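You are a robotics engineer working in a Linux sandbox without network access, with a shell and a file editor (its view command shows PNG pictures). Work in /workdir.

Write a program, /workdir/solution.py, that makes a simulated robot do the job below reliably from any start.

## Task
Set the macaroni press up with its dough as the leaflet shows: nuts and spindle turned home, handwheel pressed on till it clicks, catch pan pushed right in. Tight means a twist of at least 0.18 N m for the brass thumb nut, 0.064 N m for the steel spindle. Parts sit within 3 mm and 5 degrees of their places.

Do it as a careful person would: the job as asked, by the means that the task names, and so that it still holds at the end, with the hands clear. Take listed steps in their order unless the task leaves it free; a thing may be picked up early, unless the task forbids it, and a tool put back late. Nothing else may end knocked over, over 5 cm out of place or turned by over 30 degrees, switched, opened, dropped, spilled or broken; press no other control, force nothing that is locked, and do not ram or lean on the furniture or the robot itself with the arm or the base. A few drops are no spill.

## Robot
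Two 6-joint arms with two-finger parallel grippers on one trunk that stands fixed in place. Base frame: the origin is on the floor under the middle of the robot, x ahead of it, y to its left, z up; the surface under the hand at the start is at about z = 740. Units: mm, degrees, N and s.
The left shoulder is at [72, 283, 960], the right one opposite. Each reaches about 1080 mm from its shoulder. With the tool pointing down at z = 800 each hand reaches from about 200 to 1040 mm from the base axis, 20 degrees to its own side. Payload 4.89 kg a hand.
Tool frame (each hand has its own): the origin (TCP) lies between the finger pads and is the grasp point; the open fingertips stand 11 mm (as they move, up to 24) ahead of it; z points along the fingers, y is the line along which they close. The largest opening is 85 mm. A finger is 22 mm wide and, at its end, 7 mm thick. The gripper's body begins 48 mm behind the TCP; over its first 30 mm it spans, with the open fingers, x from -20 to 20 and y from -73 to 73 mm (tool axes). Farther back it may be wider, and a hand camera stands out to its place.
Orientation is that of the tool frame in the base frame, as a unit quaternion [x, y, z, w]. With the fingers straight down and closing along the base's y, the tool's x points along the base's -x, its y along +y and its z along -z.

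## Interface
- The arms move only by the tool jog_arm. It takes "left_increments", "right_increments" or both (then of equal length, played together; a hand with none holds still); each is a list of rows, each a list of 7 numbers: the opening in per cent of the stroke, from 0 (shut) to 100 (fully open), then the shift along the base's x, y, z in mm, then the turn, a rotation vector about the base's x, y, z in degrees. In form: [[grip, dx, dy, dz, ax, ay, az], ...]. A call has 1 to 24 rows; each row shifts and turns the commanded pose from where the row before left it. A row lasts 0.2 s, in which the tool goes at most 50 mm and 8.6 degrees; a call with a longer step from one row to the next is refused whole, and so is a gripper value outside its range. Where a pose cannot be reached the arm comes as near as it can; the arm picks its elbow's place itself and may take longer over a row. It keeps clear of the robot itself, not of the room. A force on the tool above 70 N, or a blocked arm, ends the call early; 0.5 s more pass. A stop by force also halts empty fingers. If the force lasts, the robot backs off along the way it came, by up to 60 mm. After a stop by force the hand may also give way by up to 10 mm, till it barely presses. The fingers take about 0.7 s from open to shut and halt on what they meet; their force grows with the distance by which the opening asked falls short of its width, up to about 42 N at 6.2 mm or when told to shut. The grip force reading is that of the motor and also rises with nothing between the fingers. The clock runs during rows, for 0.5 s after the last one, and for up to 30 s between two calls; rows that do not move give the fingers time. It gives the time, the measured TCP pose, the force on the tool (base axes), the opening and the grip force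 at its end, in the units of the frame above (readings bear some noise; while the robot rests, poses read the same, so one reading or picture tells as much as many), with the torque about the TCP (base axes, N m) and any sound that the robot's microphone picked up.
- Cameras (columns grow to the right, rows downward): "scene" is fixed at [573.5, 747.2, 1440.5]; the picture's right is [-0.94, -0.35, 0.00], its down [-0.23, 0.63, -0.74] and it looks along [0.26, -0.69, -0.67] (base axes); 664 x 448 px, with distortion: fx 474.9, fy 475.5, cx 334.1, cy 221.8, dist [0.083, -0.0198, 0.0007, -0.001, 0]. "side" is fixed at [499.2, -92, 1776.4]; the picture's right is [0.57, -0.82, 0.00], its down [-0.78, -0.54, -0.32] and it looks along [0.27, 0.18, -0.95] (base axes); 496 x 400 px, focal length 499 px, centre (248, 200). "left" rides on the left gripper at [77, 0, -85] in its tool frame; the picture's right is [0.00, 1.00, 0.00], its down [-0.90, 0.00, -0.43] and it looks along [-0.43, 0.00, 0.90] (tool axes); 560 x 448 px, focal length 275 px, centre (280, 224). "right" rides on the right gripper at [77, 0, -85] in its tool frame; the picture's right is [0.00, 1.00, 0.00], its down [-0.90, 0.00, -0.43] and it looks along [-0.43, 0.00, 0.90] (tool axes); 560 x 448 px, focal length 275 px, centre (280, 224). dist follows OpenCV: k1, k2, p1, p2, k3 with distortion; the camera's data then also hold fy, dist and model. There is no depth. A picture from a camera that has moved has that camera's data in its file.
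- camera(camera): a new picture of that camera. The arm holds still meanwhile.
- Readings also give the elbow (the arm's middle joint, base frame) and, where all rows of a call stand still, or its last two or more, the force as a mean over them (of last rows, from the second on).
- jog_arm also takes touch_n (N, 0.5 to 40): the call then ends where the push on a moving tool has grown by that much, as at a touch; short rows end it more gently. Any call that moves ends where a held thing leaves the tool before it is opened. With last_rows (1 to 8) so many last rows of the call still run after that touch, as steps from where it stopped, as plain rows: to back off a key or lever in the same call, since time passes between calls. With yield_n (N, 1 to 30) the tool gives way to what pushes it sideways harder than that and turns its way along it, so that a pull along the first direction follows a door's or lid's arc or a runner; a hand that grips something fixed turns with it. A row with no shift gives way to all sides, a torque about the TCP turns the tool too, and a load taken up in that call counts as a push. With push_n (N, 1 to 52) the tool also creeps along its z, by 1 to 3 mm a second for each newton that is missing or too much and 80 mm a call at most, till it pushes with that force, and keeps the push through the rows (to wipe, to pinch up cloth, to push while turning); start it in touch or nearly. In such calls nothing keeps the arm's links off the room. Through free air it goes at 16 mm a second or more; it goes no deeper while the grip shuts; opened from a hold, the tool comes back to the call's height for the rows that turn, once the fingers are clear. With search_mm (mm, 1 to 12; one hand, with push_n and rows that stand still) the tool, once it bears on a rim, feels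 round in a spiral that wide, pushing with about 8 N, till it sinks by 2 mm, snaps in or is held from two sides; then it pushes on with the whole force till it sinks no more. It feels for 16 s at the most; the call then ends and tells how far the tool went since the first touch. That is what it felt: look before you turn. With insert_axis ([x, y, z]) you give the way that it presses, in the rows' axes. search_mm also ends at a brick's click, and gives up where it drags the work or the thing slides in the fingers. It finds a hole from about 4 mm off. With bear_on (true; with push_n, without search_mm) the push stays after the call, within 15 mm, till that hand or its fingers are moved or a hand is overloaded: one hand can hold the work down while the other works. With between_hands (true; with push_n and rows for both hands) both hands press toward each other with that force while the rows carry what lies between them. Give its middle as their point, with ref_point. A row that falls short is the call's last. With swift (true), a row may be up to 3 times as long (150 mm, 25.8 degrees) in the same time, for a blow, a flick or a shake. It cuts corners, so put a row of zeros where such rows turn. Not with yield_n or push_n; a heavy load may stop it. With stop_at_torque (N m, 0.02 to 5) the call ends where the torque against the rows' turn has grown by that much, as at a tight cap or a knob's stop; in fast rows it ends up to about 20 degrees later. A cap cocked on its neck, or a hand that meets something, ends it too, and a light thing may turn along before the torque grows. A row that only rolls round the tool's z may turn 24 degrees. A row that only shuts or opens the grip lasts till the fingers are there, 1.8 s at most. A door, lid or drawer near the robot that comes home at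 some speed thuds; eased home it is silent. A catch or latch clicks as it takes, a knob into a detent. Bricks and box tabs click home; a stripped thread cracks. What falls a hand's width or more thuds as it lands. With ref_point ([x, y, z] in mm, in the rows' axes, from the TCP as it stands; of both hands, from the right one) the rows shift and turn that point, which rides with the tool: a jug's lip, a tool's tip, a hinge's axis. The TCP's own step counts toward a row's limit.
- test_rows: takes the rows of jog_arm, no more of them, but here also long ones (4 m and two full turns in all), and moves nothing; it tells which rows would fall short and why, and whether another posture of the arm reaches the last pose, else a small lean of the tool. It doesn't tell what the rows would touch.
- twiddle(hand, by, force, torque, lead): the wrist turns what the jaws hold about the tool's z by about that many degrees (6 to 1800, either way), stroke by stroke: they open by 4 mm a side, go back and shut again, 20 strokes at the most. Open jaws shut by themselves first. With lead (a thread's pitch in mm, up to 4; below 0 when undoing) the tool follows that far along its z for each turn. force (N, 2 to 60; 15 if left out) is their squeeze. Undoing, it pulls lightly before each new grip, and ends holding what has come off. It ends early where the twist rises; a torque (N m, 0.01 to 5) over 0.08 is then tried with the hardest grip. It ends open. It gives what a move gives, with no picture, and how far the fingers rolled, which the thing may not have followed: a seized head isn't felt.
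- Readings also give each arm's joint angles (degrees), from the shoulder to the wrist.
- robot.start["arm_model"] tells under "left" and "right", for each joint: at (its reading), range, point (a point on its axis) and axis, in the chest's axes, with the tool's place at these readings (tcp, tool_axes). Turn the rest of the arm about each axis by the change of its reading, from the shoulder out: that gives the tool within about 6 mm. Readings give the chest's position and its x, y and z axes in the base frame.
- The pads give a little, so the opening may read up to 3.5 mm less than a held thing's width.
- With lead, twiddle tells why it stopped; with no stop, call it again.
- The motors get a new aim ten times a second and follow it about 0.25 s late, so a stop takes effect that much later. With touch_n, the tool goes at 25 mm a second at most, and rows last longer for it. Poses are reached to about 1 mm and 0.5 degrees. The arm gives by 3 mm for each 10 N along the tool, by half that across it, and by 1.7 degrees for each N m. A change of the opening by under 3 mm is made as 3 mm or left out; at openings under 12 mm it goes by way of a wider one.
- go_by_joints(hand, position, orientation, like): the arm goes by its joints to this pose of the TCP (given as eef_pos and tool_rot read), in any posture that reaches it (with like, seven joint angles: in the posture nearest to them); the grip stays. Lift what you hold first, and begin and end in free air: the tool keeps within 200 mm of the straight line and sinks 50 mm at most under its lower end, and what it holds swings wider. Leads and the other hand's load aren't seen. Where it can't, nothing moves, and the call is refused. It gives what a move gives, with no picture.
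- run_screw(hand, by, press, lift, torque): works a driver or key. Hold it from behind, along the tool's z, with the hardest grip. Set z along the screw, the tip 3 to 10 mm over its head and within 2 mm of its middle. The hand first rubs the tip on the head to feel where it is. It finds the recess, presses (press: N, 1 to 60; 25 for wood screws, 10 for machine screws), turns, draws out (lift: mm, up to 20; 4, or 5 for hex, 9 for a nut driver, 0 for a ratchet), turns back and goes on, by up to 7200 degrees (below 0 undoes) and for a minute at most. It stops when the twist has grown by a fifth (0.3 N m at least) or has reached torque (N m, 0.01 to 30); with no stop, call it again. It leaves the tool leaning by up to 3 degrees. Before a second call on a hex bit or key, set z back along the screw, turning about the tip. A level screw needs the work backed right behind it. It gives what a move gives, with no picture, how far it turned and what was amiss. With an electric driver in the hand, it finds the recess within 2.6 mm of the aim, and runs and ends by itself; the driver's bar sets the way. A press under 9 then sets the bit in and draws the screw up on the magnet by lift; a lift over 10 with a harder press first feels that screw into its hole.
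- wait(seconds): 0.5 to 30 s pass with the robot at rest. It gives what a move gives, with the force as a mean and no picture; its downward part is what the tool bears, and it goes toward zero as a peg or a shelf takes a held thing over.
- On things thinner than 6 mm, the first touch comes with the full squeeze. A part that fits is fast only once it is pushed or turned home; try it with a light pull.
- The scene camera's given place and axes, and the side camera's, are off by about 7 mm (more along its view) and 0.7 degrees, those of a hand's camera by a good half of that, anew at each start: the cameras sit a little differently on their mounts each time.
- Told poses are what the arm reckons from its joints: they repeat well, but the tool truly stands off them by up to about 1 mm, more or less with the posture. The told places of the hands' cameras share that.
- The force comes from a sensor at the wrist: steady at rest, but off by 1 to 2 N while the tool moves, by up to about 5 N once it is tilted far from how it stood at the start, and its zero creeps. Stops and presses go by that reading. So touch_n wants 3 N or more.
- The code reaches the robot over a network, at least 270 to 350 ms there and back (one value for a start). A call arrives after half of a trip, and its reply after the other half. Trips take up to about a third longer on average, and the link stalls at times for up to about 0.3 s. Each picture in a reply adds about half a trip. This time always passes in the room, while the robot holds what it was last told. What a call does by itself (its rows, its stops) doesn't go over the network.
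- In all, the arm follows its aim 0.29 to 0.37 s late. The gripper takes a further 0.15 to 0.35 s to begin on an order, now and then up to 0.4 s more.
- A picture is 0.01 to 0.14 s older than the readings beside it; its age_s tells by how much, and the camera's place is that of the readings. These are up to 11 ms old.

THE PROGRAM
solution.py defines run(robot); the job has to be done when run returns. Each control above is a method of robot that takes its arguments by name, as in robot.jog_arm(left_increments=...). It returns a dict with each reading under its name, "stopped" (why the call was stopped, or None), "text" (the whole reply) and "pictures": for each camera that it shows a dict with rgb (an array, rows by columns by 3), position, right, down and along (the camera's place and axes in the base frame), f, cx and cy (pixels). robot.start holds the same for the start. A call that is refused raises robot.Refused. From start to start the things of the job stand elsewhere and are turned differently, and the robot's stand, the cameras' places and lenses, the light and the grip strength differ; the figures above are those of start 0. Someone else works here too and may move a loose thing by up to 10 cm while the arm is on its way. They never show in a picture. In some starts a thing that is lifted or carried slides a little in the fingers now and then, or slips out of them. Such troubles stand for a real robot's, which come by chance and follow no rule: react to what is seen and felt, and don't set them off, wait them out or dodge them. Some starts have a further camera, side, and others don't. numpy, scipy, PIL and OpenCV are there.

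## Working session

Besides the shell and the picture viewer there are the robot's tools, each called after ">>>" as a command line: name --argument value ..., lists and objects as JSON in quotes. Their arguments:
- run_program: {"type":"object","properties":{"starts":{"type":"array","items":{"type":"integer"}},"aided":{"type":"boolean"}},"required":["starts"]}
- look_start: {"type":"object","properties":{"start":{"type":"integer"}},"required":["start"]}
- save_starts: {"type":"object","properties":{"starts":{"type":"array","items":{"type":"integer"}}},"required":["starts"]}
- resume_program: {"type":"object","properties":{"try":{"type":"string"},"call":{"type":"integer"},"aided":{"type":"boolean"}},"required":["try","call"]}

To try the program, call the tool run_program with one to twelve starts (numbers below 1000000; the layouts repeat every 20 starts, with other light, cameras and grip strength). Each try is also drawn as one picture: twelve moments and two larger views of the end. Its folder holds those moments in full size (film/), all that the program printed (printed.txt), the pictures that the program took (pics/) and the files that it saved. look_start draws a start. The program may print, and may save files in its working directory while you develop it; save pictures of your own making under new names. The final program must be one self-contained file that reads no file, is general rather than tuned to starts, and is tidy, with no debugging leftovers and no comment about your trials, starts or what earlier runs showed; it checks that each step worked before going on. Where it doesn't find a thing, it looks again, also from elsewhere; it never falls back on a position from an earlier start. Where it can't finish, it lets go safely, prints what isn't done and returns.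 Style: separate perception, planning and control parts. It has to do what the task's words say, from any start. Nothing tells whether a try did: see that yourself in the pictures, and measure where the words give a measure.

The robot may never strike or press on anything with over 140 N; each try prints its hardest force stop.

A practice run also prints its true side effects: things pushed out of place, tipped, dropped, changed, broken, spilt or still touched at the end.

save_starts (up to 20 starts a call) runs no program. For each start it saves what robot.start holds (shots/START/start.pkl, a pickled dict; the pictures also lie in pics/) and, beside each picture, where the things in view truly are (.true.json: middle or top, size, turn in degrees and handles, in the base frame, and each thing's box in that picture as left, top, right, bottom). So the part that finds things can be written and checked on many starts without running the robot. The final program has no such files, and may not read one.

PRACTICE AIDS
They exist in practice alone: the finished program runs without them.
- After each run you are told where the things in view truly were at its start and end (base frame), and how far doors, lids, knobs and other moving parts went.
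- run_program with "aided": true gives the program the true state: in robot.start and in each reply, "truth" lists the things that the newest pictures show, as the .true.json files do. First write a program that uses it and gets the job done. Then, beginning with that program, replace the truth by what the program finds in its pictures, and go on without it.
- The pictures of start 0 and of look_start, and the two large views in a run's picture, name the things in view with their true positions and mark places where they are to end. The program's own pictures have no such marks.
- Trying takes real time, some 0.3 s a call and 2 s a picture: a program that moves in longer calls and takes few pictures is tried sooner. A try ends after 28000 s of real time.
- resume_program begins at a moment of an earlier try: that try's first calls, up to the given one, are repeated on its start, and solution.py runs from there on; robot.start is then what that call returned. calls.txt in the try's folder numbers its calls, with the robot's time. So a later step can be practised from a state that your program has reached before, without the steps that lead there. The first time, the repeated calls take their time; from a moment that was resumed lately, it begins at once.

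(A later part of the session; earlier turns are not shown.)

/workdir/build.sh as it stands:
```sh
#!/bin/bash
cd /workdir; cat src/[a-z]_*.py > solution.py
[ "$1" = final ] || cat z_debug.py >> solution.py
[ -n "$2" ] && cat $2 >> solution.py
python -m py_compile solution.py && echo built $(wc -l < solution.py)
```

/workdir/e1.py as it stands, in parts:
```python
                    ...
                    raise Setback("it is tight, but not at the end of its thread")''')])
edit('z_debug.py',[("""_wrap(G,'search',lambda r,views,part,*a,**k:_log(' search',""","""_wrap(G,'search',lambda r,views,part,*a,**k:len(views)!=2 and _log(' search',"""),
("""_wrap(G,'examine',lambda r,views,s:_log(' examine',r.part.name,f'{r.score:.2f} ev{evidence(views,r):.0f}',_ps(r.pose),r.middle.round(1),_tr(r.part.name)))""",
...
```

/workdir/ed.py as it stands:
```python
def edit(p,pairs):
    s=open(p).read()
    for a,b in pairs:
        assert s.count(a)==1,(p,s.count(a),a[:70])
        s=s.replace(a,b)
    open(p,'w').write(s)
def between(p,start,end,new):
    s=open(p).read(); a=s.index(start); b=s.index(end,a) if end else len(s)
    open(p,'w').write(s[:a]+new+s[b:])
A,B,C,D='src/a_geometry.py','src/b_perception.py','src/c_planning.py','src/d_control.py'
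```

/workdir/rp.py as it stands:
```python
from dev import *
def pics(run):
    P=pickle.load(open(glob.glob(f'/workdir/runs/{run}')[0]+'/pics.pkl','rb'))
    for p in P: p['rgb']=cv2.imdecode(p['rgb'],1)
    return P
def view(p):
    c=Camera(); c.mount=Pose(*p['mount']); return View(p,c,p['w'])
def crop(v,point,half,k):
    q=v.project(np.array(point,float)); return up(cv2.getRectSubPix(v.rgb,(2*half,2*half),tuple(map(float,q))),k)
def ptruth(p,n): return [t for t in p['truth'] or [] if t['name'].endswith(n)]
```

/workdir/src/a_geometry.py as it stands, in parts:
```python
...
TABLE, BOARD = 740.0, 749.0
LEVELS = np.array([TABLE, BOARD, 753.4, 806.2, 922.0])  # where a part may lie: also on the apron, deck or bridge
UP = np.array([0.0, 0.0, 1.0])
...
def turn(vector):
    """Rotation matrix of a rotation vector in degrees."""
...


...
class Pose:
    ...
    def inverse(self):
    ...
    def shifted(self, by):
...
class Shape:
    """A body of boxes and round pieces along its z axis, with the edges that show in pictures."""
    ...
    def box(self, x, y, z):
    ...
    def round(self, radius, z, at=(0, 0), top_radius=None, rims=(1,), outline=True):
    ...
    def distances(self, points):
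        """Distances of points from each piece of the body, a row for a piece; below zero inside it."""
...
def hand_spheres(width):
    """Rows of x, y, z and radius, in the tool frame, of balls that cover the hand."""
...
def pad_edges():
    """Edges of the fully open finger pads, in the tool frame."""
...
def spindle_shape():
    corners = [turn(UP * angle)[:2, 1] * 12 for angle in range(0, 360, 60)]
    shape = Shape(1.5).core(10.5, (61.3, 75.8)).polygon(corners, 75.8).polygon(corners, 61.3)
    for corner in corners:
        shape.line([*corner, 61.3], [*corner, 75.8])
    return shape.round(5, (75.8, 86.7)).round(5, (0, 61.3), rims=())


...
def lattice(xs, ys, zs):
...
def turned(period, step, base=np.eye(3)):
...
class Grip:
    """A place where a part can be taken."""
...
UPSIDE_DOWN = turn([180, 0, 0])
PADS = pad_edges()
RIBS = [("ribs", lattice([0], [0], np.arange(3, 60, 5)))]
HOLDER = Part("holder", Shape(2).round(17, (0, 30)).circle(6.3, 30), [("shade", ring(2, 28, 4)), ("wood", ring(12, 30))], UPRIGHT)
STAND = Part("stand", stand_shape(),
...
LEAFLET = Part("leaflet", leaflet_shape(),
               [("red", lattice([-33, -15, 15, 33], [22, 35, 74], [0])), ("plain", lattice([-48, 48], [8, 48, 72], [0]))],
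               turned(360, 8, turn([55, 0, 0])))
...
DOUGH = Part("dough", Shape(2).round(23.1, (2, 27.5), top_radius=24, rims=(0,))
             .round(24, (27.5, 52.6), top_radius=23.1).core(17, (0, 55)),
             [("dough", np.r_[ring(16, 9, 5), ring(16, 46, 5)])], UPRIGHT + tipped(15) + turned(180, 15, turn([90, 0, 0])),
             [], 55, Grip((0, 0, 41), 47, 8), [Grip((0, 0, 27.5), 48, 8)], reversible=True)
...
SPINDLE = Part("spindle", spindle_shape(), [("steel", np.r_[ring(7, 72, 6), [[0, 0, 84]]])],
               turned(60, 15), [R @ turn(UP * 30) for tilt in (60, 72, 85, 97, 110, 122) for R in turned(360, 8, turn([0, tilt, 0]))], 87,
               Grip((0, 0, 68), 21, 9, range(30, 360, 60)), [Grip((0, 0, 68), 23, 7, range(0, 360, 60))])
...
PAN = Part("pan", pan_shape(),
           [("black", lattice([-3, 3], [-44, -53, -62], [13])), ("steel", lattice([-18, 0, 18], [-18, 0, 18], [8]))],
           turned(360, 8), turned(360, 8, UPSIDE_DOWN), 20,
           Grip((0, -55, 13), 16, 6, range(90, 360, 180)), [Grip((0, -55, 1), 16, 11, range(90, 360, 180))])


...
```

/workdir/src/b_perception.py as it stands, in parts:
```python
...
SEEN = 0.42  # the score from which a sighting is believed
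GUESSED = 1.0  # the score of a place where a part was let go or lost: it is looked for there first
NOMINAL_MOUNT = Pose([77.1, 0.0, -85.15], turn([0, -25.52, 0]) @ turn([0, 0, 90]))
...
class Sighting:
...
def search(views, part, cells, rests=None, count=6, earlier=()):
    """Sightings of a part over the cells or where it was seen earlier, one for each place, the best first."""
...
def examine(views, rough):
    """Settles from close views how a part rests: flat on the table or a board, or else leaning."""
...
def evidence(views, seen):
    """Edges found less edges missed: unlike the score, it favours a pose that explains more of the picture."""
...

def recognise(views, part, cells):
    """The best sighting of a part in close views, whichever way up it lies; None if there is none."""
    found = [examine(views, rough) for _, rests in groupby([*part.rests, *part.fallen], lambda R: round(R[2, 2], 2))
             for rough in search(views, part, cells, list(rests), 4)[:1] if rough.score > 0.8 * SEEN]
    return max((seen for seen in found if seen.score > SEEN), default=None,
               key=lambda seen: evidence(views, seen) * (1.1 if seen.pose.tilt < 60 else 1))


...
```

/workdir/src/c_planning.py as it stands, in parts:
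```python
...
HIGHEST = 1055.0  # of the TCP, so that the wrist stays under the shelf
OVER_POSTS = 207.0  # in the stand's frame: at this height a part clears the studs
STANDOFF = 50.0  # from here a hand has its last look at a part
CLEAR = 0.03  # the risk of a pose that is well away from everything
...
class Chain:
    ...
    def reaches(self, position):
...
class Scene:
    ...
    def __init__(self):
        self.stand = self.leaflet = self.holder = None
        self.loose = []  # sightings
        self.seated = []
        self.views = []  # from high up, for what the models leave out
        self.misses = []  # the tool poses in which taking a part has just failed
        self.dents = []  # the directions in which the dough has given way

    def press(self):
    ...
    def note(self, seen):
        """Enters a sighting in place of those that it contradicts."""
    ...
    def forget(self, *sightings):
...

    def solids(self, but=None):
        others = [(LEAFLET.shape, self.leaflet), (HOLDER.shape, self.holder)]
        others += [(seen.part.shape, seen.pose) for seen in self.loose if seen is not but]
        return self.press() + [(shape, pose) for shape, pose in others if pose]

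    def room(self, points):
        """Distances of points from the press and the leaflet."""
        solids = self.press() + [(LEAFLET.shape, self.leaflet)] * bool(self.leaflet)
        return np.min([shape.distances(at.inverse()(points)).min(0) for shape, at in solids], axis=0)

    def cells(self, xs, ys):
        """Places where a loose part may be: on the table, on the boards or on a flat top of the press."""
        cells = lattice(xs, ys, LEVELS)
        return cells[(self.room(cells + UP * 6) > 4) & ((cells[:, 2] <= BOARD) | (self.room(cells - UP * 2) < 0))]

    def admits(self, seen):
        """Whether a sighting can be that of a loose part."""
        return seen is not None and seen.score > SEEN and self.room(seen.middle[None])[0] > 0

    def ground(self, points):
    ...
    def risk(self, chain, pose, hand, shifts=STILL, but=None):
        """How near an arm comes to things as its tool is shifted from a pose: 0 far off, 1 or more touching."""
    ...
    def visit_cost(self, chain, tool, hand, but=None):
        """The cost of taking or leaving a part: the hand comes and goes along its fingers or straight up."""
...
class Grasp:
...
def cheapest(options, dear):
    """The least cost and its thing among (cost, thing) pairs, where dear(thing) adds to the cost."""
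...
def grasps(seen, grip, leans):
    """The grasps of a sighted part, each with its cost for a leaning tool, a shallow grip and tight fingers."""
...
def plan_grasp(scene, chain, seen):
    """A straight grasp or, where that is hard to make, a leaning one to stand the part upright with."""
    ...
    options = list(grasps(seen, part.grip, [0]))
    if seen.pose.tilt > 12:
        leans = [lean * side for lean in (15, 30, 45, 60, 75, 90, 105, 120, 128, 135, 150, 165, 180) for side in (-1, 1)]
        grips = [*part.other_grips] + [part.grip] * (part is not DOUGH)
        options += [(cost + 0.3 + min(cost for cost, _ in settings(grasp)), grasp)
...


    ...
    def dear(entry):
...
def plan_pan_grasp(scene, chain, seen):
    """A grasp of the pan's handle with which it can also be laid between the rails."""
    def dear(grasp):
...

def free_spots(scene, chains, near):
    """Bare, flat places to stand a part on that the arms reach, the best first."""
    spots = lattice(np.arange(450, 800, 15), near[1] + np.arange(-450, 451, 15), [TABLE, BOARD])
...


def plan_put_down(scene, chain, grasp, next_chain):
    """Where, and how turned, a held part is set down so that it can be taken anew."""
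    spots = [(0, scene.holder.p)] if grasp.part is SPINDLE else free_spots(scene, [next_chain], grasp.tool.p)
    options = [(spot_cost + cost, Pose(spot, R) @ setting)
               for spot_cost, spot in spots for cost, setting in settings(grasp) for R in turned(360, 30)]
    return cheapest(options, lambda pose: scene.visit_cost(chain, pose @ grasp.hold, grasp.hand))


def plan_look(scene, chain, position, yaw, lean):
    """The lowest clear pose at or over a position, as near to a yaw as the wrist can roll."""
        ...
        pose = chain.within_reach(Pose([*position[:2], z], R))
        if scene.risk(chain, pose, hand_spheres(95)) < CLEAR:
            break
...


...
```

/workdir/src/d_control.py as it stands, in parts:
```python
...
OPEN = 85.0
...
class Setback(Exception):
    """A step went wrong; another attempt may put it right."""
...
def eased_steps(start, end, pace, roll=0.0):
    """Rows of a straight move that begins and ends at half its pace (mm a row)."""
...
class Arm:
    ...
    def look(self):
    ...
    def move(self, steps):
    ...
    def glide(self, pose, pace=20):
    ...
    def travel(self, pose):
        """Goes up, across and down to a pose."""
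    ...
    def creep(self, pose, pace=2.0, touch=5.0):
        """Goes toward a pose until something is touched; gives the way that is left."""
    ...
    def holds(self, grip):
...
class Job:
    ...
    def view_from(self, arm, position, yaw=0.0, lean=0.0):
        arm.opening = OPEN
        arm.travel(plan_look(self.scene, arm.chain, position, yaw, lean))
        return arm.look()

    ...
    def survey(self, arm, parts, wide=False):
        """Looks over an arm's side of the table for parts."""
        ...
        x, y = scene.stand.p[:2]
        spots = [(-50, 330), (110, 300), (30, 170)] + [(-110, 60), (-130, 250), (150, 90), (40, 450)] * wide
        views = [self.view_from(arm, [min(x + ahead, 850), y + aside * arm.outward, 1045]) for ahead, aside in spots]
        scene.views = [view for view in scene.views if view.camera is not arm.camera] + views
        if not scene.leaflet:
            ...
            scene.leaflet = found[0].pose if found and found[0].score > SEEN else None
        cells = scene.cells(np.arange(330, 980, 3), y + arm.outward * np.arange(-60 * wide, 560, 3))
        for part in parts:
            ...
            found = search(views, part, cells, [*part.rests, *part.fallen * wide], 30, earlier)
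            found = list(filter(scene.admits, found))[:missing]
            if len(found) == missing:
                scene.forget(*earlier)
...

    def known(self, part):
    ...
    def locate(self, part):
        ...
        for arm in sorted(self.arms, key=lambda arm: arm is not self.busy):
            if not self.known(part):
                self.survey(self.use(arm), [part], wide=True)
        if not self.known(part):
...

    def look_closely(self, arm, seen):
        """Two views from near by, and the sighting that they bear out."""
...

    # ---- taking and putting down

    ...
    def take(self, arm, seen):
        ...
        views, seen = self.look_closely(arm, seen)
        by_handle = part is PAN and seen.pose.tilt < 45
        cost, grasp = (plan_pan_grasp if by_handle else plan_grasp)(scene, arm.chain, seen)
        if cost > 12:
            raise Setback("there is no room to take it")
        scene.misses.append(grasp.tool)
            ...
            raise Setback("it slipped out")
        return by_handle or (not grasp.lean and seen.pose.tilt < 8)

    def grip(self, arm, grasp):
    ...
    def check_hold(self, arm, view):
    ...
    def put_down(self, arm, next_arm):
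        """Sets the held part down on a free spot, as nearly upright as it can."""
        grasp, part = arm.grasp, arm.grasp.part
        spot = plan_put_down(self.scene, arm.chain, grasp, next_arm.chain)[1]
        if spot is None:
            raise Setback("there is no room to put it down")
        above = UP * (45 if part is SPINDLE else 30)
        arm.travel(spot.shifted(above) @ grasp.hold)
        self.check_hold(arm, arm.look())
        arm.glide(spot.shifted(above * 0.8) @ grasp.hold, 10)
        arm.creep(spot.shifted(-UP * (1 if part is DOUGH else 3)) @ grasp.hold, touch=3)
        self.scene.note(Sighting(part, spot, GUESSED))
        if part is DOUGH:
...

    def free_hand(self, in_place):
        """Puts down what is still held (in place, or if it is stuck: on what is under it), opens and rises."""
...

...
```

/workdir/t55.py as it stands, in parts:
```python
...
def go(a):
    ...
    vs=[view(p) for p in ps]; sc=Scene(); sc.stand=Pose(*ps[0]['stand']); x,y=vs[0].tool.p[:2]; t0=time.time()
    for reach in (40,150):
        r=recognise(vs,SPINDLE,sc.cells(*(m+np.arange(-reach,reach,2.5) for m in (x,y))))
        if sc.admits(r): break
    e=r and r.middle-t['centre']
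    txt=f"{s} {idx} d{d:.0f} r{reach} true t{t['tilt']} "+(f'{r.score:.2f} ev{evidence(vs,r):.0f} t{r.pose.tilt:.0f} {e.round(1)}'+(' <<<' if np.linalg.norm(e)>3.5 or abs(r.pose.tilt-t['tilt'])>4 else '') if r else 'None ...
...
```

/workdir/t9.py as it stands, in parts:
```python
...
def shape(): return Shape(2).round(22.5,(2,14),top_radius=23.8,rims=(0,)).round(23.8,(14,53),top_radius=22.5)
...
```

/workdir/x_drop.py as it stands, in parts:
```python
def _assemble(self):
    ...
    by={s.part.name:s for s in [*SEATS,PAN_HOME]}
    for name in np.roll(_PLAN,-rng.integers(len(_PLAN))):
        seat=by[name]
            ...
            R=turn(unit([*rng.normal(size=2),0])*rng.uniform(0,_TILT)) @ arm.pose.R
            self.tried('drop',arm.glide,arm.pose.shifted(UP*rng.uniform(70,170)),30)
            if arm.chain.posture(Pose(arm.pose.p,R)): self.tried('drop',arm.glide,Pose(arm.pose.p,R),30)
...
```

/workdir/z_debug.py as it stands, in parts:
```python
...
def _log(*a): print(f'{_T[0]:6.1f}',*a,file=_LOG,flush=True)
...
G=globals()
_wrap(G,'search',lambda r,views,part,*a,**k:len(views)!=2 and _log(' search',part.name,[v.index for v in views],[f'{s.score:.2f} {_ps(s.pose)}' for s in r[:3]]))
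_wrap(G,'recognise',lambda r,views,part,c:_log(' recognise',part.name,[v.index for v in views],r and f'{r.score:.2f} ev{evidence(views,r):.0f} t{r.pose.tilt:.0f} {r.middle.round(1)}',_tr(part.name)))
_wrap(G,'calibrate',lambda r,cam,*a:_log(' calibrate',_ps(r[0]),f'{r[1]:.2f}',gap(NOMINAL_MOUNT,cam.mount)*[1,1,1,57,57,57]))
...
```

View /workdir/v/sp.png

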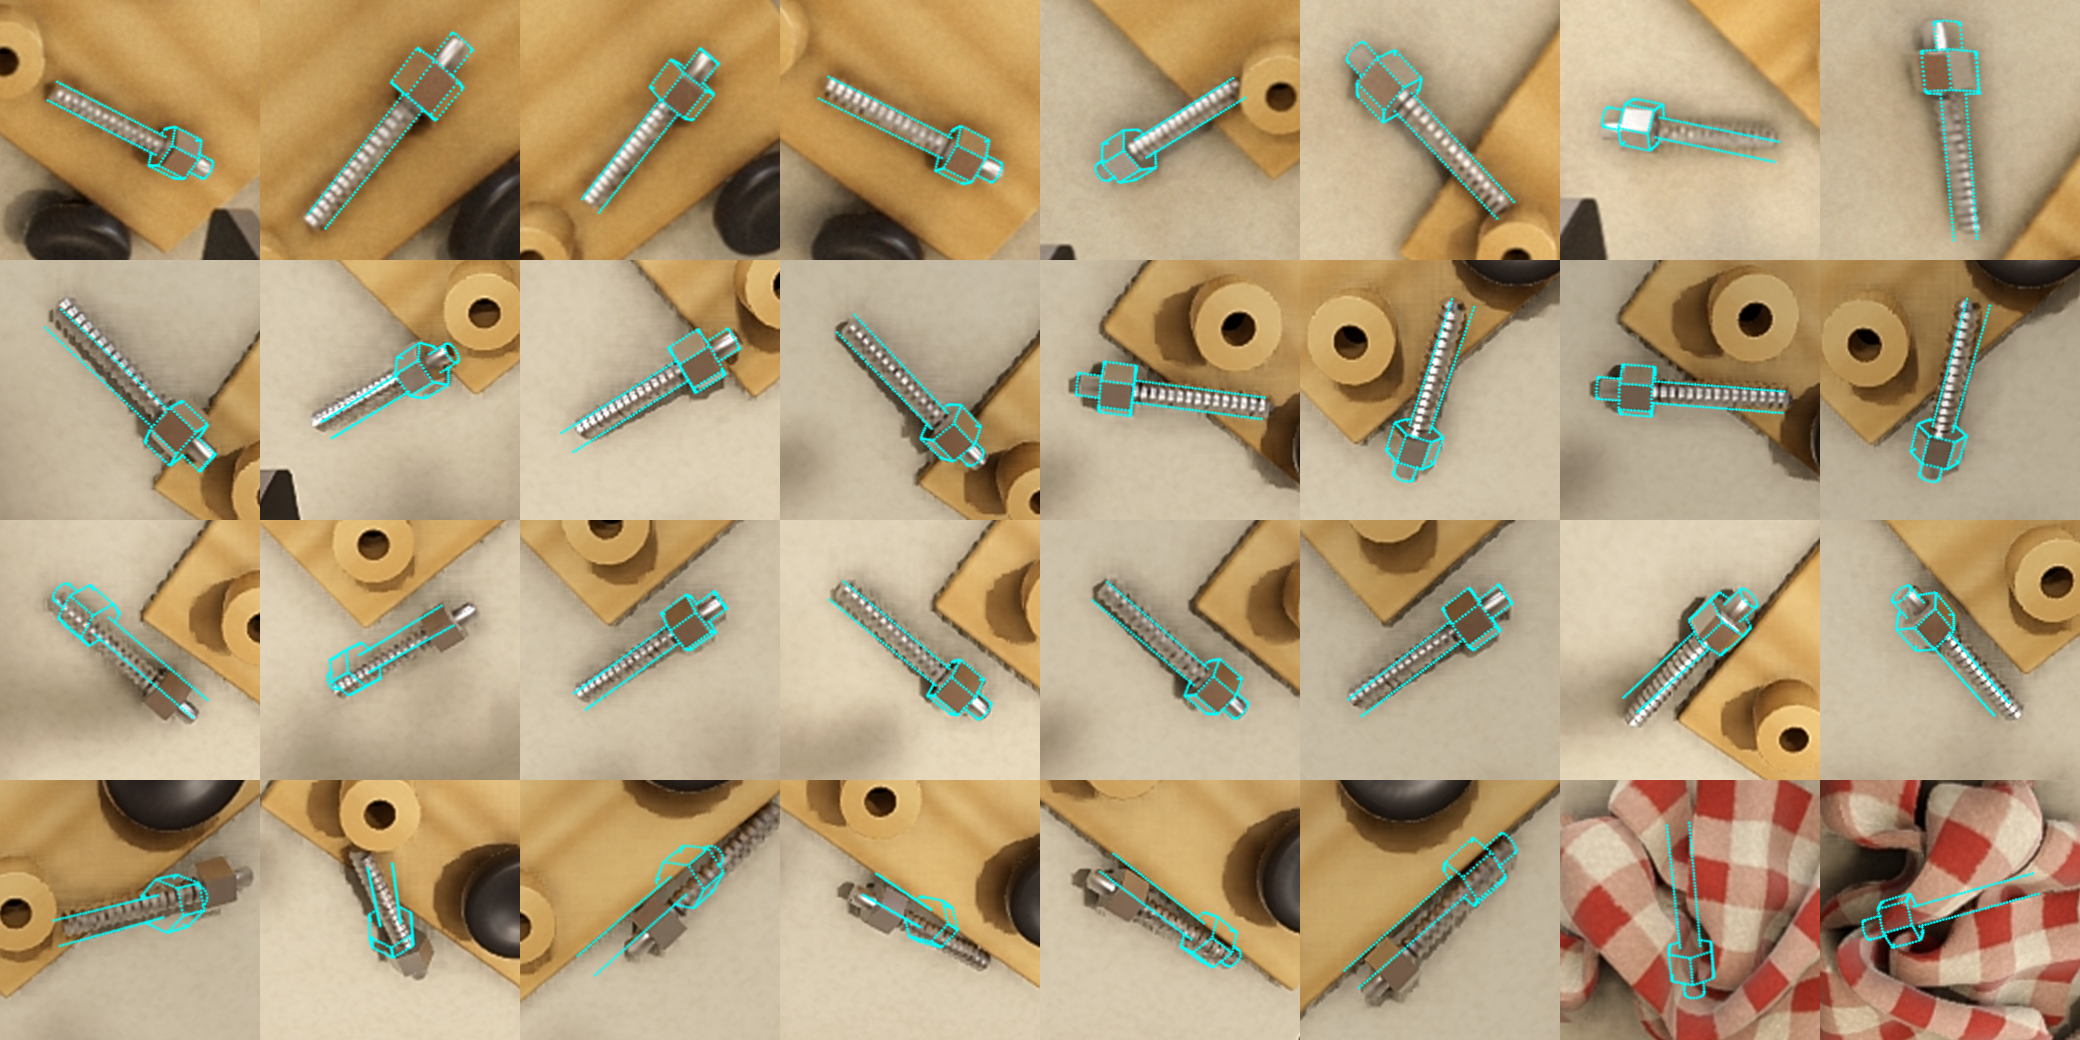

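```bash
cd /workdir && cat > e3.py <<'EOF'
from ed import *
edit(A,[
(".round(5, (0, 61.3), rims=())",".round(5, (0, 61.3), rims=(0,))"),
("""           Grip((0, -55, 13), 16, 6, range(90, 360, 180)), [Grip((0, -55, 1), 16, 11, range(90, 360, 180))])""",
"""           Grip((0, -55, 13), 16, 6, range(90, 360, 180)),
           [Grip((0, -55, 1), 16, 11, range(90, 360, 180)), Grip((0, 0, 12), 69, 7, range(0, 360, 90))])"""),
("""PADS = pad_edges()
""","""PADS = pad_edges()
SIDE_WALL = Shape().box((0, 1500), (-900, -635), (0, 2000))  # from the stand's y
"""),
])
edit(B,[
("""def recognise(views, part, cells):
    \"\"\"The best sighting of a part in close views, whichever way up it lies; None if there is none.\"\"\"
    found = [examine(views, rough) for _, rests in groupby([*part.rests, *part.fallen], lambda R: round(R[2, 2], 2))
             for rough in search(views, part, cells, list(rests), 4)[:1] if rough.score > 0.8 * SEEN]
    return max((seen for seen in found if seen.score > SEEN), default=None,
               key=lambda seen: evidence(views, seen) * (1.1 if seen.pose.tilt < 60 else 1))
""","""def recognise(views, part, areas, admits):
    \"\"\"The best sighting of a part in close views, whichever way up, from the first area with a sure one on.\"\"\"
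    found, best = [], None
    for cells in areas:
        found += [examine(views, rough) for _, rests in groupby([*part.rests, *part.fallen], lambda R: round(R[2, 2], 2))
                  for rough in search(views, part, cells, list(rests), 4)[:1] if rough.score > 0.8 * SEEN]
        best = max(filter(admits, found), default=None,
                   key=lambda seen: evidence(views, seen) * (1.1 if seen.pose.tilt < 60 else 1))
        if best and best.score > SURE:
            break
    return best
"""),
("""GUESSED = 1.0""","""SURE = 0.56  # and from which a close one needs no second look
GUESSED = 1.0"""),
])
edit(C,[
("""        self.dents = []""","""        self.mirages = []  # sightings that a close look did not bear out
        self.dents = []"""),
("""    def solids(self, but=None):
        others = [(LEAFLET.shape, self.leaflet), (HOLDER.shape, self.holder)]
        others += [(seen.part.shape, seen.pose) for seen in self.loose if seen is not but]
        return self.press() + [(shape, pose) for shape, pose in others if pose]

    def room(self, points):
        \"\"\"Distances of points from the press and the leaflet.\"\"\"
        solids = self.press() + [(LEAFLET.shape, self.leaflet)] * bool(self.leaflet)
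        return np.min([shape.distances(at.inverse()(points)).min(0) for shape, at in solids], axis=0)

    def cells(self, xs, ys):
        \"\"\"Places where a loose part may be: on the table, on the boards or on a flat top of the press.\"\"\"
        cells = lattice(xs, ys, LEVELS)
        return cells[(self.room(cells + UP * 6) > 4) & ((cells[:, 2] <= BOARD) | (self.room(cells - UP * 2) < 0))]

    def admits(self, seen):
        \"\"\"Whether a sighting can be that of a loose part.\"\"\"
        return seen is not None and seen.score > SEEN and self.room(seen.middle[None])[0] > 0
""","""    def fixtures(self):
        others = [(LEAFLET.shape, self.leaflet), (SIDE_WALL, self.stand and Pose(self.stand.p * [0, 1, 0]))]
        return self.press() + [(shape, pose) for shape, pose in others if pose]

    def solids(self, but=None):
        loose = [(seen.part.shape, seen.pose) for seen in self.loose if seen is not but]
        return self.fixtures() + loose + [(HOLDER.shape, self.holder)] * bool(self.holder)

    def room(self, points):
        \"\"\"Distances of points from the press, the leaflet and the wall.\"\"\"
        return np.min([shape.distances(at.inverse()(points)).min(0) for shape, at in self.fixtures()], axis=0)

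    def cells(self, xs, ys):
        \"\"\"Places where a loose part may be: on the table, on the boards or on a flat top of the press.\"\"\"
        cells = lattice(xs[xs < FARTHEST], ys, LEVELS)
        return cells[(self.room(cells + UP * 6) > 4) & ((cells[:, 2] <= BOARD) | (self.room(cells - UP * 2) < 0))]

    def cells_round(self, point, reach):
        return self.cells(*(middle + np.arange(-reach, reach, 2.5) for middle in point[:2]))

    def admits(self, seen):
        \"\"\"Whether a sighting can be that of a loose part.\"\"\"
        return seen.score > SEEN and seen.middle[0] < FARTHEST and self.room(seen.middle[None])[0] > 0

    def doubted(self, seen):
        \"\"\"A sighting, marked down for each time that the part was not found there.\"\"\"
        times = sum(old.part is seen.part and np.linalg.norm(old.middle - seen.middle) < 30 for old in self.mirages)
        return Sighting(seen.part, seen.pose, seen.score * 0.75 ** times)
"""),
("OVER_POSTS = 207.0","FARTHEST = 980.0  # no part is looked for beyond this x\nOVER_POSTS = 207.0"),
("""    if seen.pose.tilt > 12:
        leans = [lean * side for lean in (15, 30, 45, 60, 75, 90, 105, 120, 128, 135, 150, 165, 180) for side in (-1, 1)]
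""","""    if seen.pose.tilt > 12 or part is PAN:
        leans = {0, -128, 128, *range(-165, 181, 15)}
"""),
("""    spots = [(0, scene.holder.p)] if grasp.part is SPINDLE else free_spots(scene, [next_chain], grasp.tool.p)
    options = [(spot_cost + cost, Pose(spot, R) @ setting)
               for spot_cost, spot in spots for cost, setting in settings(grasp) for R in turned(360, 30)]
    return cheapest(options, lambda pose: scene.visit_cost(chain, pose @ grasp.hold, grasp.hand))
""","""    def dear(pose):
        cost = scene.visit_cost(chain, pose @ grasp.hold, grasp.hand)
        if grasp.part is PAN:
            cost += min(5, scene.visit_cost(next_chain, pose @ handle.hold, handle.hand))
        return cost

    handle = next(grasps(Sighting(PAN, Pose(UP), GUESSED), PAN.grip, [0]))[1]
    spots = [(0, scene.holder.p)] if grasp.part is SPINDLE else free_spots(scene, next_chain, grasp.tool.p)
    return cheapest([(spot_cost + cost, Pose(spot, R) @ setting) for spot_cost, spot in spots
                     for cost, setting in settings(grasp) for R in turned(360, 30)], dear)
"""),
("""def free_spots(scene, chains, near):
    \"\"\"Bare, flat places to stand a part on that the arms reach, the best first.\"\"\"""",
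"""def free_spots(scene, chain, near):
    \"\"\"Bare, flat places to stand a part on that an arm reaches, the best first.\"\"\""""),
("""        if all(np.linalg.norm(spots[index] - spot) > 35 for _, spot in kept) \\
                and all(chain.reaches(spots[index] + UP * 200) for chain in chains):""",
"""        if all(np.linalg.norm(spots[index] - spot) > 35 for _, spot in kept) and chain.reaches(spots[index] + UP * 200):"""),
("def plan_look(scene, chain, position, yaw, lean):","def plan_look(scene, chain, position, yaw, lean, hand):"),
("scene.risk(chain, pose, hand_spheres(95)) < CLEAR","scene.risk(chain, pose, hand) < CLEAR"),
])
edit(D,[
("""        arm.opening = OPEN
        arm.travel(plan_look(self.scene, arm.chain, position, yaw, lean))
""","""        if not arm.grasp:
            arm.opening = OPEN
        hand = arm.grasp.load if arm.grasp else hand_spheres(OPEN + 10)
        arm.travel(plan_look(self.scene, arm.chain, position, yaw, lean, hand))
"""),
("""        spots = [(-50, 330), (110, 300), (30, 170)] + [(-110, 60), (-130, 250), (150, 90), (40, 450)] * wide
        views = [self.view_from(arm, [min(x + ahead, 850), y + aside * arm.outward, 1045]) for ahead, aside in spots]
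""","""        spots = [(-50, 330, 1045), (110, 300, 1045), (30, 170, 1045)]
        spots += [(150, 90, 1000), (-110, 60, 1000), (-130, 280, 960), (60, 430, 960)] * wide
        views = [self.view_from(arm, [min(x + ahead, 850), y + aside * arm.outward, z]) for ahead, aside, z in spots]
"""),
("scene.cells(np.arange(330, 980, 3), y + arm.outward * np.arange(-60 * wide, 560, 3))","scene.cells(np.arange(330, FARTHEST, 3), y + arm.outward * np.arange(-60 * wide, 560 + 80 * wide, 3))"),
("            found = list(filter(scene.admits, found))[:missing]\n","            found = sorted(map(scene.doubted, filter(scene.admits, found)), key=lambda seen: -seen.score)[:missing]\n"),
("""            if not self.known(part):
                self.survey(""","""            if not self.known(part) or self.known(part).score < SEEN:
                self.survey("""),
])
between(D,"    def look_closely(","    # ---- taking and putting down",'''    def views_round(self, arm, aim, yaw, back=0):
        """Two views of a place, with the tool turned to either side and drawn back toward its camera."""
        return [self.view_from(arm, aim - turn(UP * yaw)[:, 0] * back, yaw)
                for yaw in sorted((-yaw, yaw), key=lambda yaw: abs(yaw + arm.roll))]

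    def look_closely(self, arm, seen):
        """Two views from near by, four where there is doubt, and the sighting that they bear out."""
        scene, part = self.scene, seen.part
        for _ in range(3):
            aim = np.r_[seen.pose([0, -20 * (part is PAN), part.height / 2])[:2], 865 + max(part.height, 55) / 2]
            views = self.views_round(arm, aim, 40)
            scene.forget(seen)
            areas = [scene.cells_round(aim, reach) for reach in (70 if part in (PAN, SPINDLE) else 40, 150)]
            found = recognise(views, part, areas, scene.admits)
            if not found or (np.linalg.norm(found.middle - seen.middle) < 30 and (found.score < SURE or found.pose.tilt > 2)):
                scene.note(found or seen)
                views += self.views_round(arm, aim, 130, 40)
                scene.forget(found or seen)
                found = recognise(views, part, areas, scene.admits)
            if found:
                scene.note(found)
                if np.linalg.norm(found.middle - seen.middle) < 30:
                    return views, found
            scene.mirages.append(seen)
            if not found:
                break
            seen = found
        raise Setback("it is not where it was")

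    def find_holder(self, arm):
        scene = self.scene
        middle = scene.holder.p if scene.holder else arm.pose.p
        for reach in (60, 300):
            views = self.views_round(arm, np.r_[middle[:2], 900 + reach / 3], 40)
            found = recognise(views, HOLDER, [scene.cells_round(middle, reach)], scene.admits)
            if found and found.pose.tilt < 15:
                scene.holder = found.pose
                return
        raise Setback("its holder is not to be seen")

''')
edit(D,[
("""        by_handle = part is PAN and seen.pose.tilt < 45
        cost, grasp = (plan_pan_grasp if by_handle else plan_grasp)(scene, arm.chain, seen)
        if cost > 12:
""","""        cost, grasp = plan_pan_grasp(scene, arm.chain, seen) if part is PAN and seen.pose.tilt < 45 else (np.inf, None)
        by_handle = cost < 12 and scene.visit_cost(arm.chain, grasp.tool, grasp.hand, seen) < 2
        if not by_handle:
            cost, grasp = plan_grasp(scene, arm.chain, seen)
        if cost > 12:
"""),
("        return by_handle or (not grasp.lean and seen.pose.tilt < 8)","        return by_handle if part is PAN else not grasp.lean and seen.pose.tilt < 8"),
("""        grasp, part = arm.grasp, arm.grasp.part
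        spot = plan_put_down""","""        grasp, part = arm.grasp, arm.grasp.part
        if part is SPINDLE:
            self.find_holder(arm)
        spot = plan_put_down"""),
("""        above = UP * (45 if part is SPINDLE else 30)
        arm.travel(spot.shifted(above) @ grasp.hold)
        self.check_hold(arm, arm.look())
        arm.glide(spot.shifted(above * 0.8) @ grasp.hold, 10)
        arm.creep(spot.shifted(-UP * (1 if part is DOUGH else 3)) @ grasp.hold, touch=3)
""","""        arm.travel(spot.shifted(UP * (48 if part is SPINDLE else 30)) @ grasp.hold)
        self.check_hold(arm, arm.look())
        if part is SPINDLE:
            self.feel_for_hole(arm, spot @ grasp.hold)
        else:
            arm.glide(spot.shifted(UP * 24) @ grasp.hold, 10)
            arm.creep(spot.shifted(-UP * (1 if part is DOUGH else 3)) @ grasp.hold, touch=3)
"""),
("""    def free_hand(self""","""    def feel_for_hole(self, arm, tool):
        \"\"\"Tries the spindle's tip on its holder till it sinks in, mainly along the line on which it can swing.\"\"\"
        across = tool.R[:, 1]
        places = sorted(product(np.arange(-12, 13, 2), (0, -1.8, 1.8)), key=lambda place: abs(place[0]) + 5 * abs(place[1]))
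        for along, aside in places[:25]:
            place = tool.shifted(np.cross(across, UP) * along + across * aside)
            arm.glide(place.shifted(UP * 38), 10)
            if arm.creep(place, touch=3) < 18:
                return
            if not arm.holds(arm.grasp.grip):
                raise Setback("it slipped out")
            arm.move(eased_steps(arm.pose, arm.pose.shifted(UP * 8), 10))
        raise Setback("it does not go into its holder")

    def free_hand(self"""),
])
edit('z_debug.py',[("lambda r,views,part,c:_log(' recognise'","lambda r,views,part,*c:_log(' recognise'"),("len(views)!=2 and","len(views) not in (2,4) and")])
edit('t55.py',[("""    for reach in (40,150):
        r=recognise(vs,SPINDLE,sc.cells(*(m+np.arange(-reach,reach,2.5) for m in (x,y))))
        if sc.admits(r): break
""","""    reach=0; r=recognise(vs,SPINDLE,[sc.cells_round([x,y],k) for k in (70,150)],sc.admits)
""")])
EOF
python e3.py && OMP_NUM_THREADS=1 python t55.py | grep -E "<<<|true t0" ; grep -h " grasp " runs/02[56]*/log.txt | grep -- "-55" | awk '{print $3}' | sort -n | tr '\n' ' '
```

```text
120 (45, 46) d2 r0 true t0 0.60 ev104 t0 [0.9 0.5 0.5] 4s
120 (49, 50) d75 r0 true t86 0.53 ev79 t83 [ 1.7  1.3 -3.2] <<< 9s
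120 (55, 56) d57 r0 true t95 0.56 ev94 t92 [ 2.7 -0.2 -3.3] <<< 4s
120 (68, 69) d15 r0 true t12 0.60 ev105 t7 [3.5 0.9 0.1] <<< 4s
120 (72, 73) d5 r0 true t0 0.62 ev109 t0 [0.3 0.2 0.5] 4s
120 (172, 173) d5 r0 true t86 0.54 ev87 t87 [ 2.7 -1.2 -2. ] <<< 12s
120 (178, 179) d1 r0 true t0 0.62 ev111 t0 [0.5 0.1 0.5] 4s
122 (13, 14) d3 r0 true t0 0.64 ev120 t0 [0.7 0.  0.6] 5s
122 (17, 18) d71 r0 true t79 0.59 ev109 t79 [5.2 0.3 0.5] <<< 12s
122 (19, 20) d1 r0 true t79 0.71 ev163 t85 [ 0.3 -0.3  3.2] <<< 5s
122 (28, 29) d22 r0 true t96 0.69 ev152 t104 [ 0.6 -0.1  4.4] <<< 5s
122 (34, 35) d3 r0 true t98 0.67 ev146 t88 [ 3.5  0.  -6.6] <<< 5s
122 (40, 41) d5 r0 true t98 0.64 ev129 t92 [ 3.3  0.4 -4.6] <<< 5s
122 (43, 44) d2 r0 true t97 0.61 ev115 t92 [ 3.5  0.7 -2.7] <<< 5s
122 (66, 67) d2 r0 true t86 0.64 ev128 t79 [ 3.3 -0.9  4.6] <<< 5s
122 (80, 81) d1 r0 true t86 0.67 ev145 t94 [ 1.7 -0.5  5.6] <<< 5s
125 (13, 14) d1 r0 true t0 0.60 ev103 t0 [-0.9  0.7  0.5] 4s
125 (92, 93) d98 r0 true t86 0.51 ev71 t88 [-1.  -6.3  8. ] <<< 18s
125 (97, 98) d113 r0 true t86 0.64 ev132 t84 [-6.  -5.7 12.7] <<< 19s
129 (85, 86) d2 r0 true t0 0.65 ev122 t0 [0.3 0.9 0.5] 3s
131 (51, 52) d3 r0 true t0 0.61 ev106 t0 [ 0.3 -0.9  0.5] 4s
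132 (80, 81) d2 r0 true t0 0.57 ev93 t0 [-0.2  0.1  0.4] 3s
134 (90, 91) d2 r0 true t0 0.50 ev61 t0 [-0.7  0.3  0.5] 6s
134 (103, 104) d3 r0 true t86 0.46 ev48 t80 [-3.1 -2.1  5.4] <<< 7s
0.08 0.09 0.11 0.11 0.11 0.12 0.19 0.20 0.23 0.25 0.26 0.35 0.35 0.37 0.40 0.56 0.60 0.62 0.92 1.04 2.34 13.66 16.35 17.69 
```

```bash
cd /workdir && cat > e4.py <<'EOF'
from ed import *
edit(A,[(".round(5, (0, 61.3), rims=(0,))",".round(5, (0, 61.3), rims=())")])
edit(D,[("self.feel_for_hole(arm, spot @ grasp.hold)","self.feel_for_hole(arm, spot)")])
between(D,"    def feel_for_hole(","            arm.glide(place.shifted(UP * 38)",'''    def feel_for_hole(self, arm, spot):
        """Tries the spindle's tip on its holder till it sinks in: it may have swung about the line between the pads."""
        tool, pivot = spot @ arm.grasp.hold, spot(arm.grasp.grip.middle)
        tries = sorted(product(1.7 * np.arange(-8, 9), (0, -1.8, 1.8)), key=lambda try_: abs(try_[0]) + 6 * abs(try_[1]))
        for swing, aside in tries[:30]:
            place = Pose(pivot + tool.R[:, 1] * aside, turn(tool.R[:, 1] * swing)) @ tool.shifted(-pivot)
''')
EOF
python e4.py && sed -i "s/^_CYCLES.*/_CYCLES,_LIMIT,_TILT=3,700,12/; s/^_PLAN.*/_PLAN=['spindle','pan','nut']/; s/np.roll(_PLAN,-rng.integers(len(_PLAN)))/_PLAN/; s/rng.uniform(70,170)/rng.uniform(20,150)/" x_drop.py && ./build.sh debug x_drop.py
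```

```text
built 1943
```

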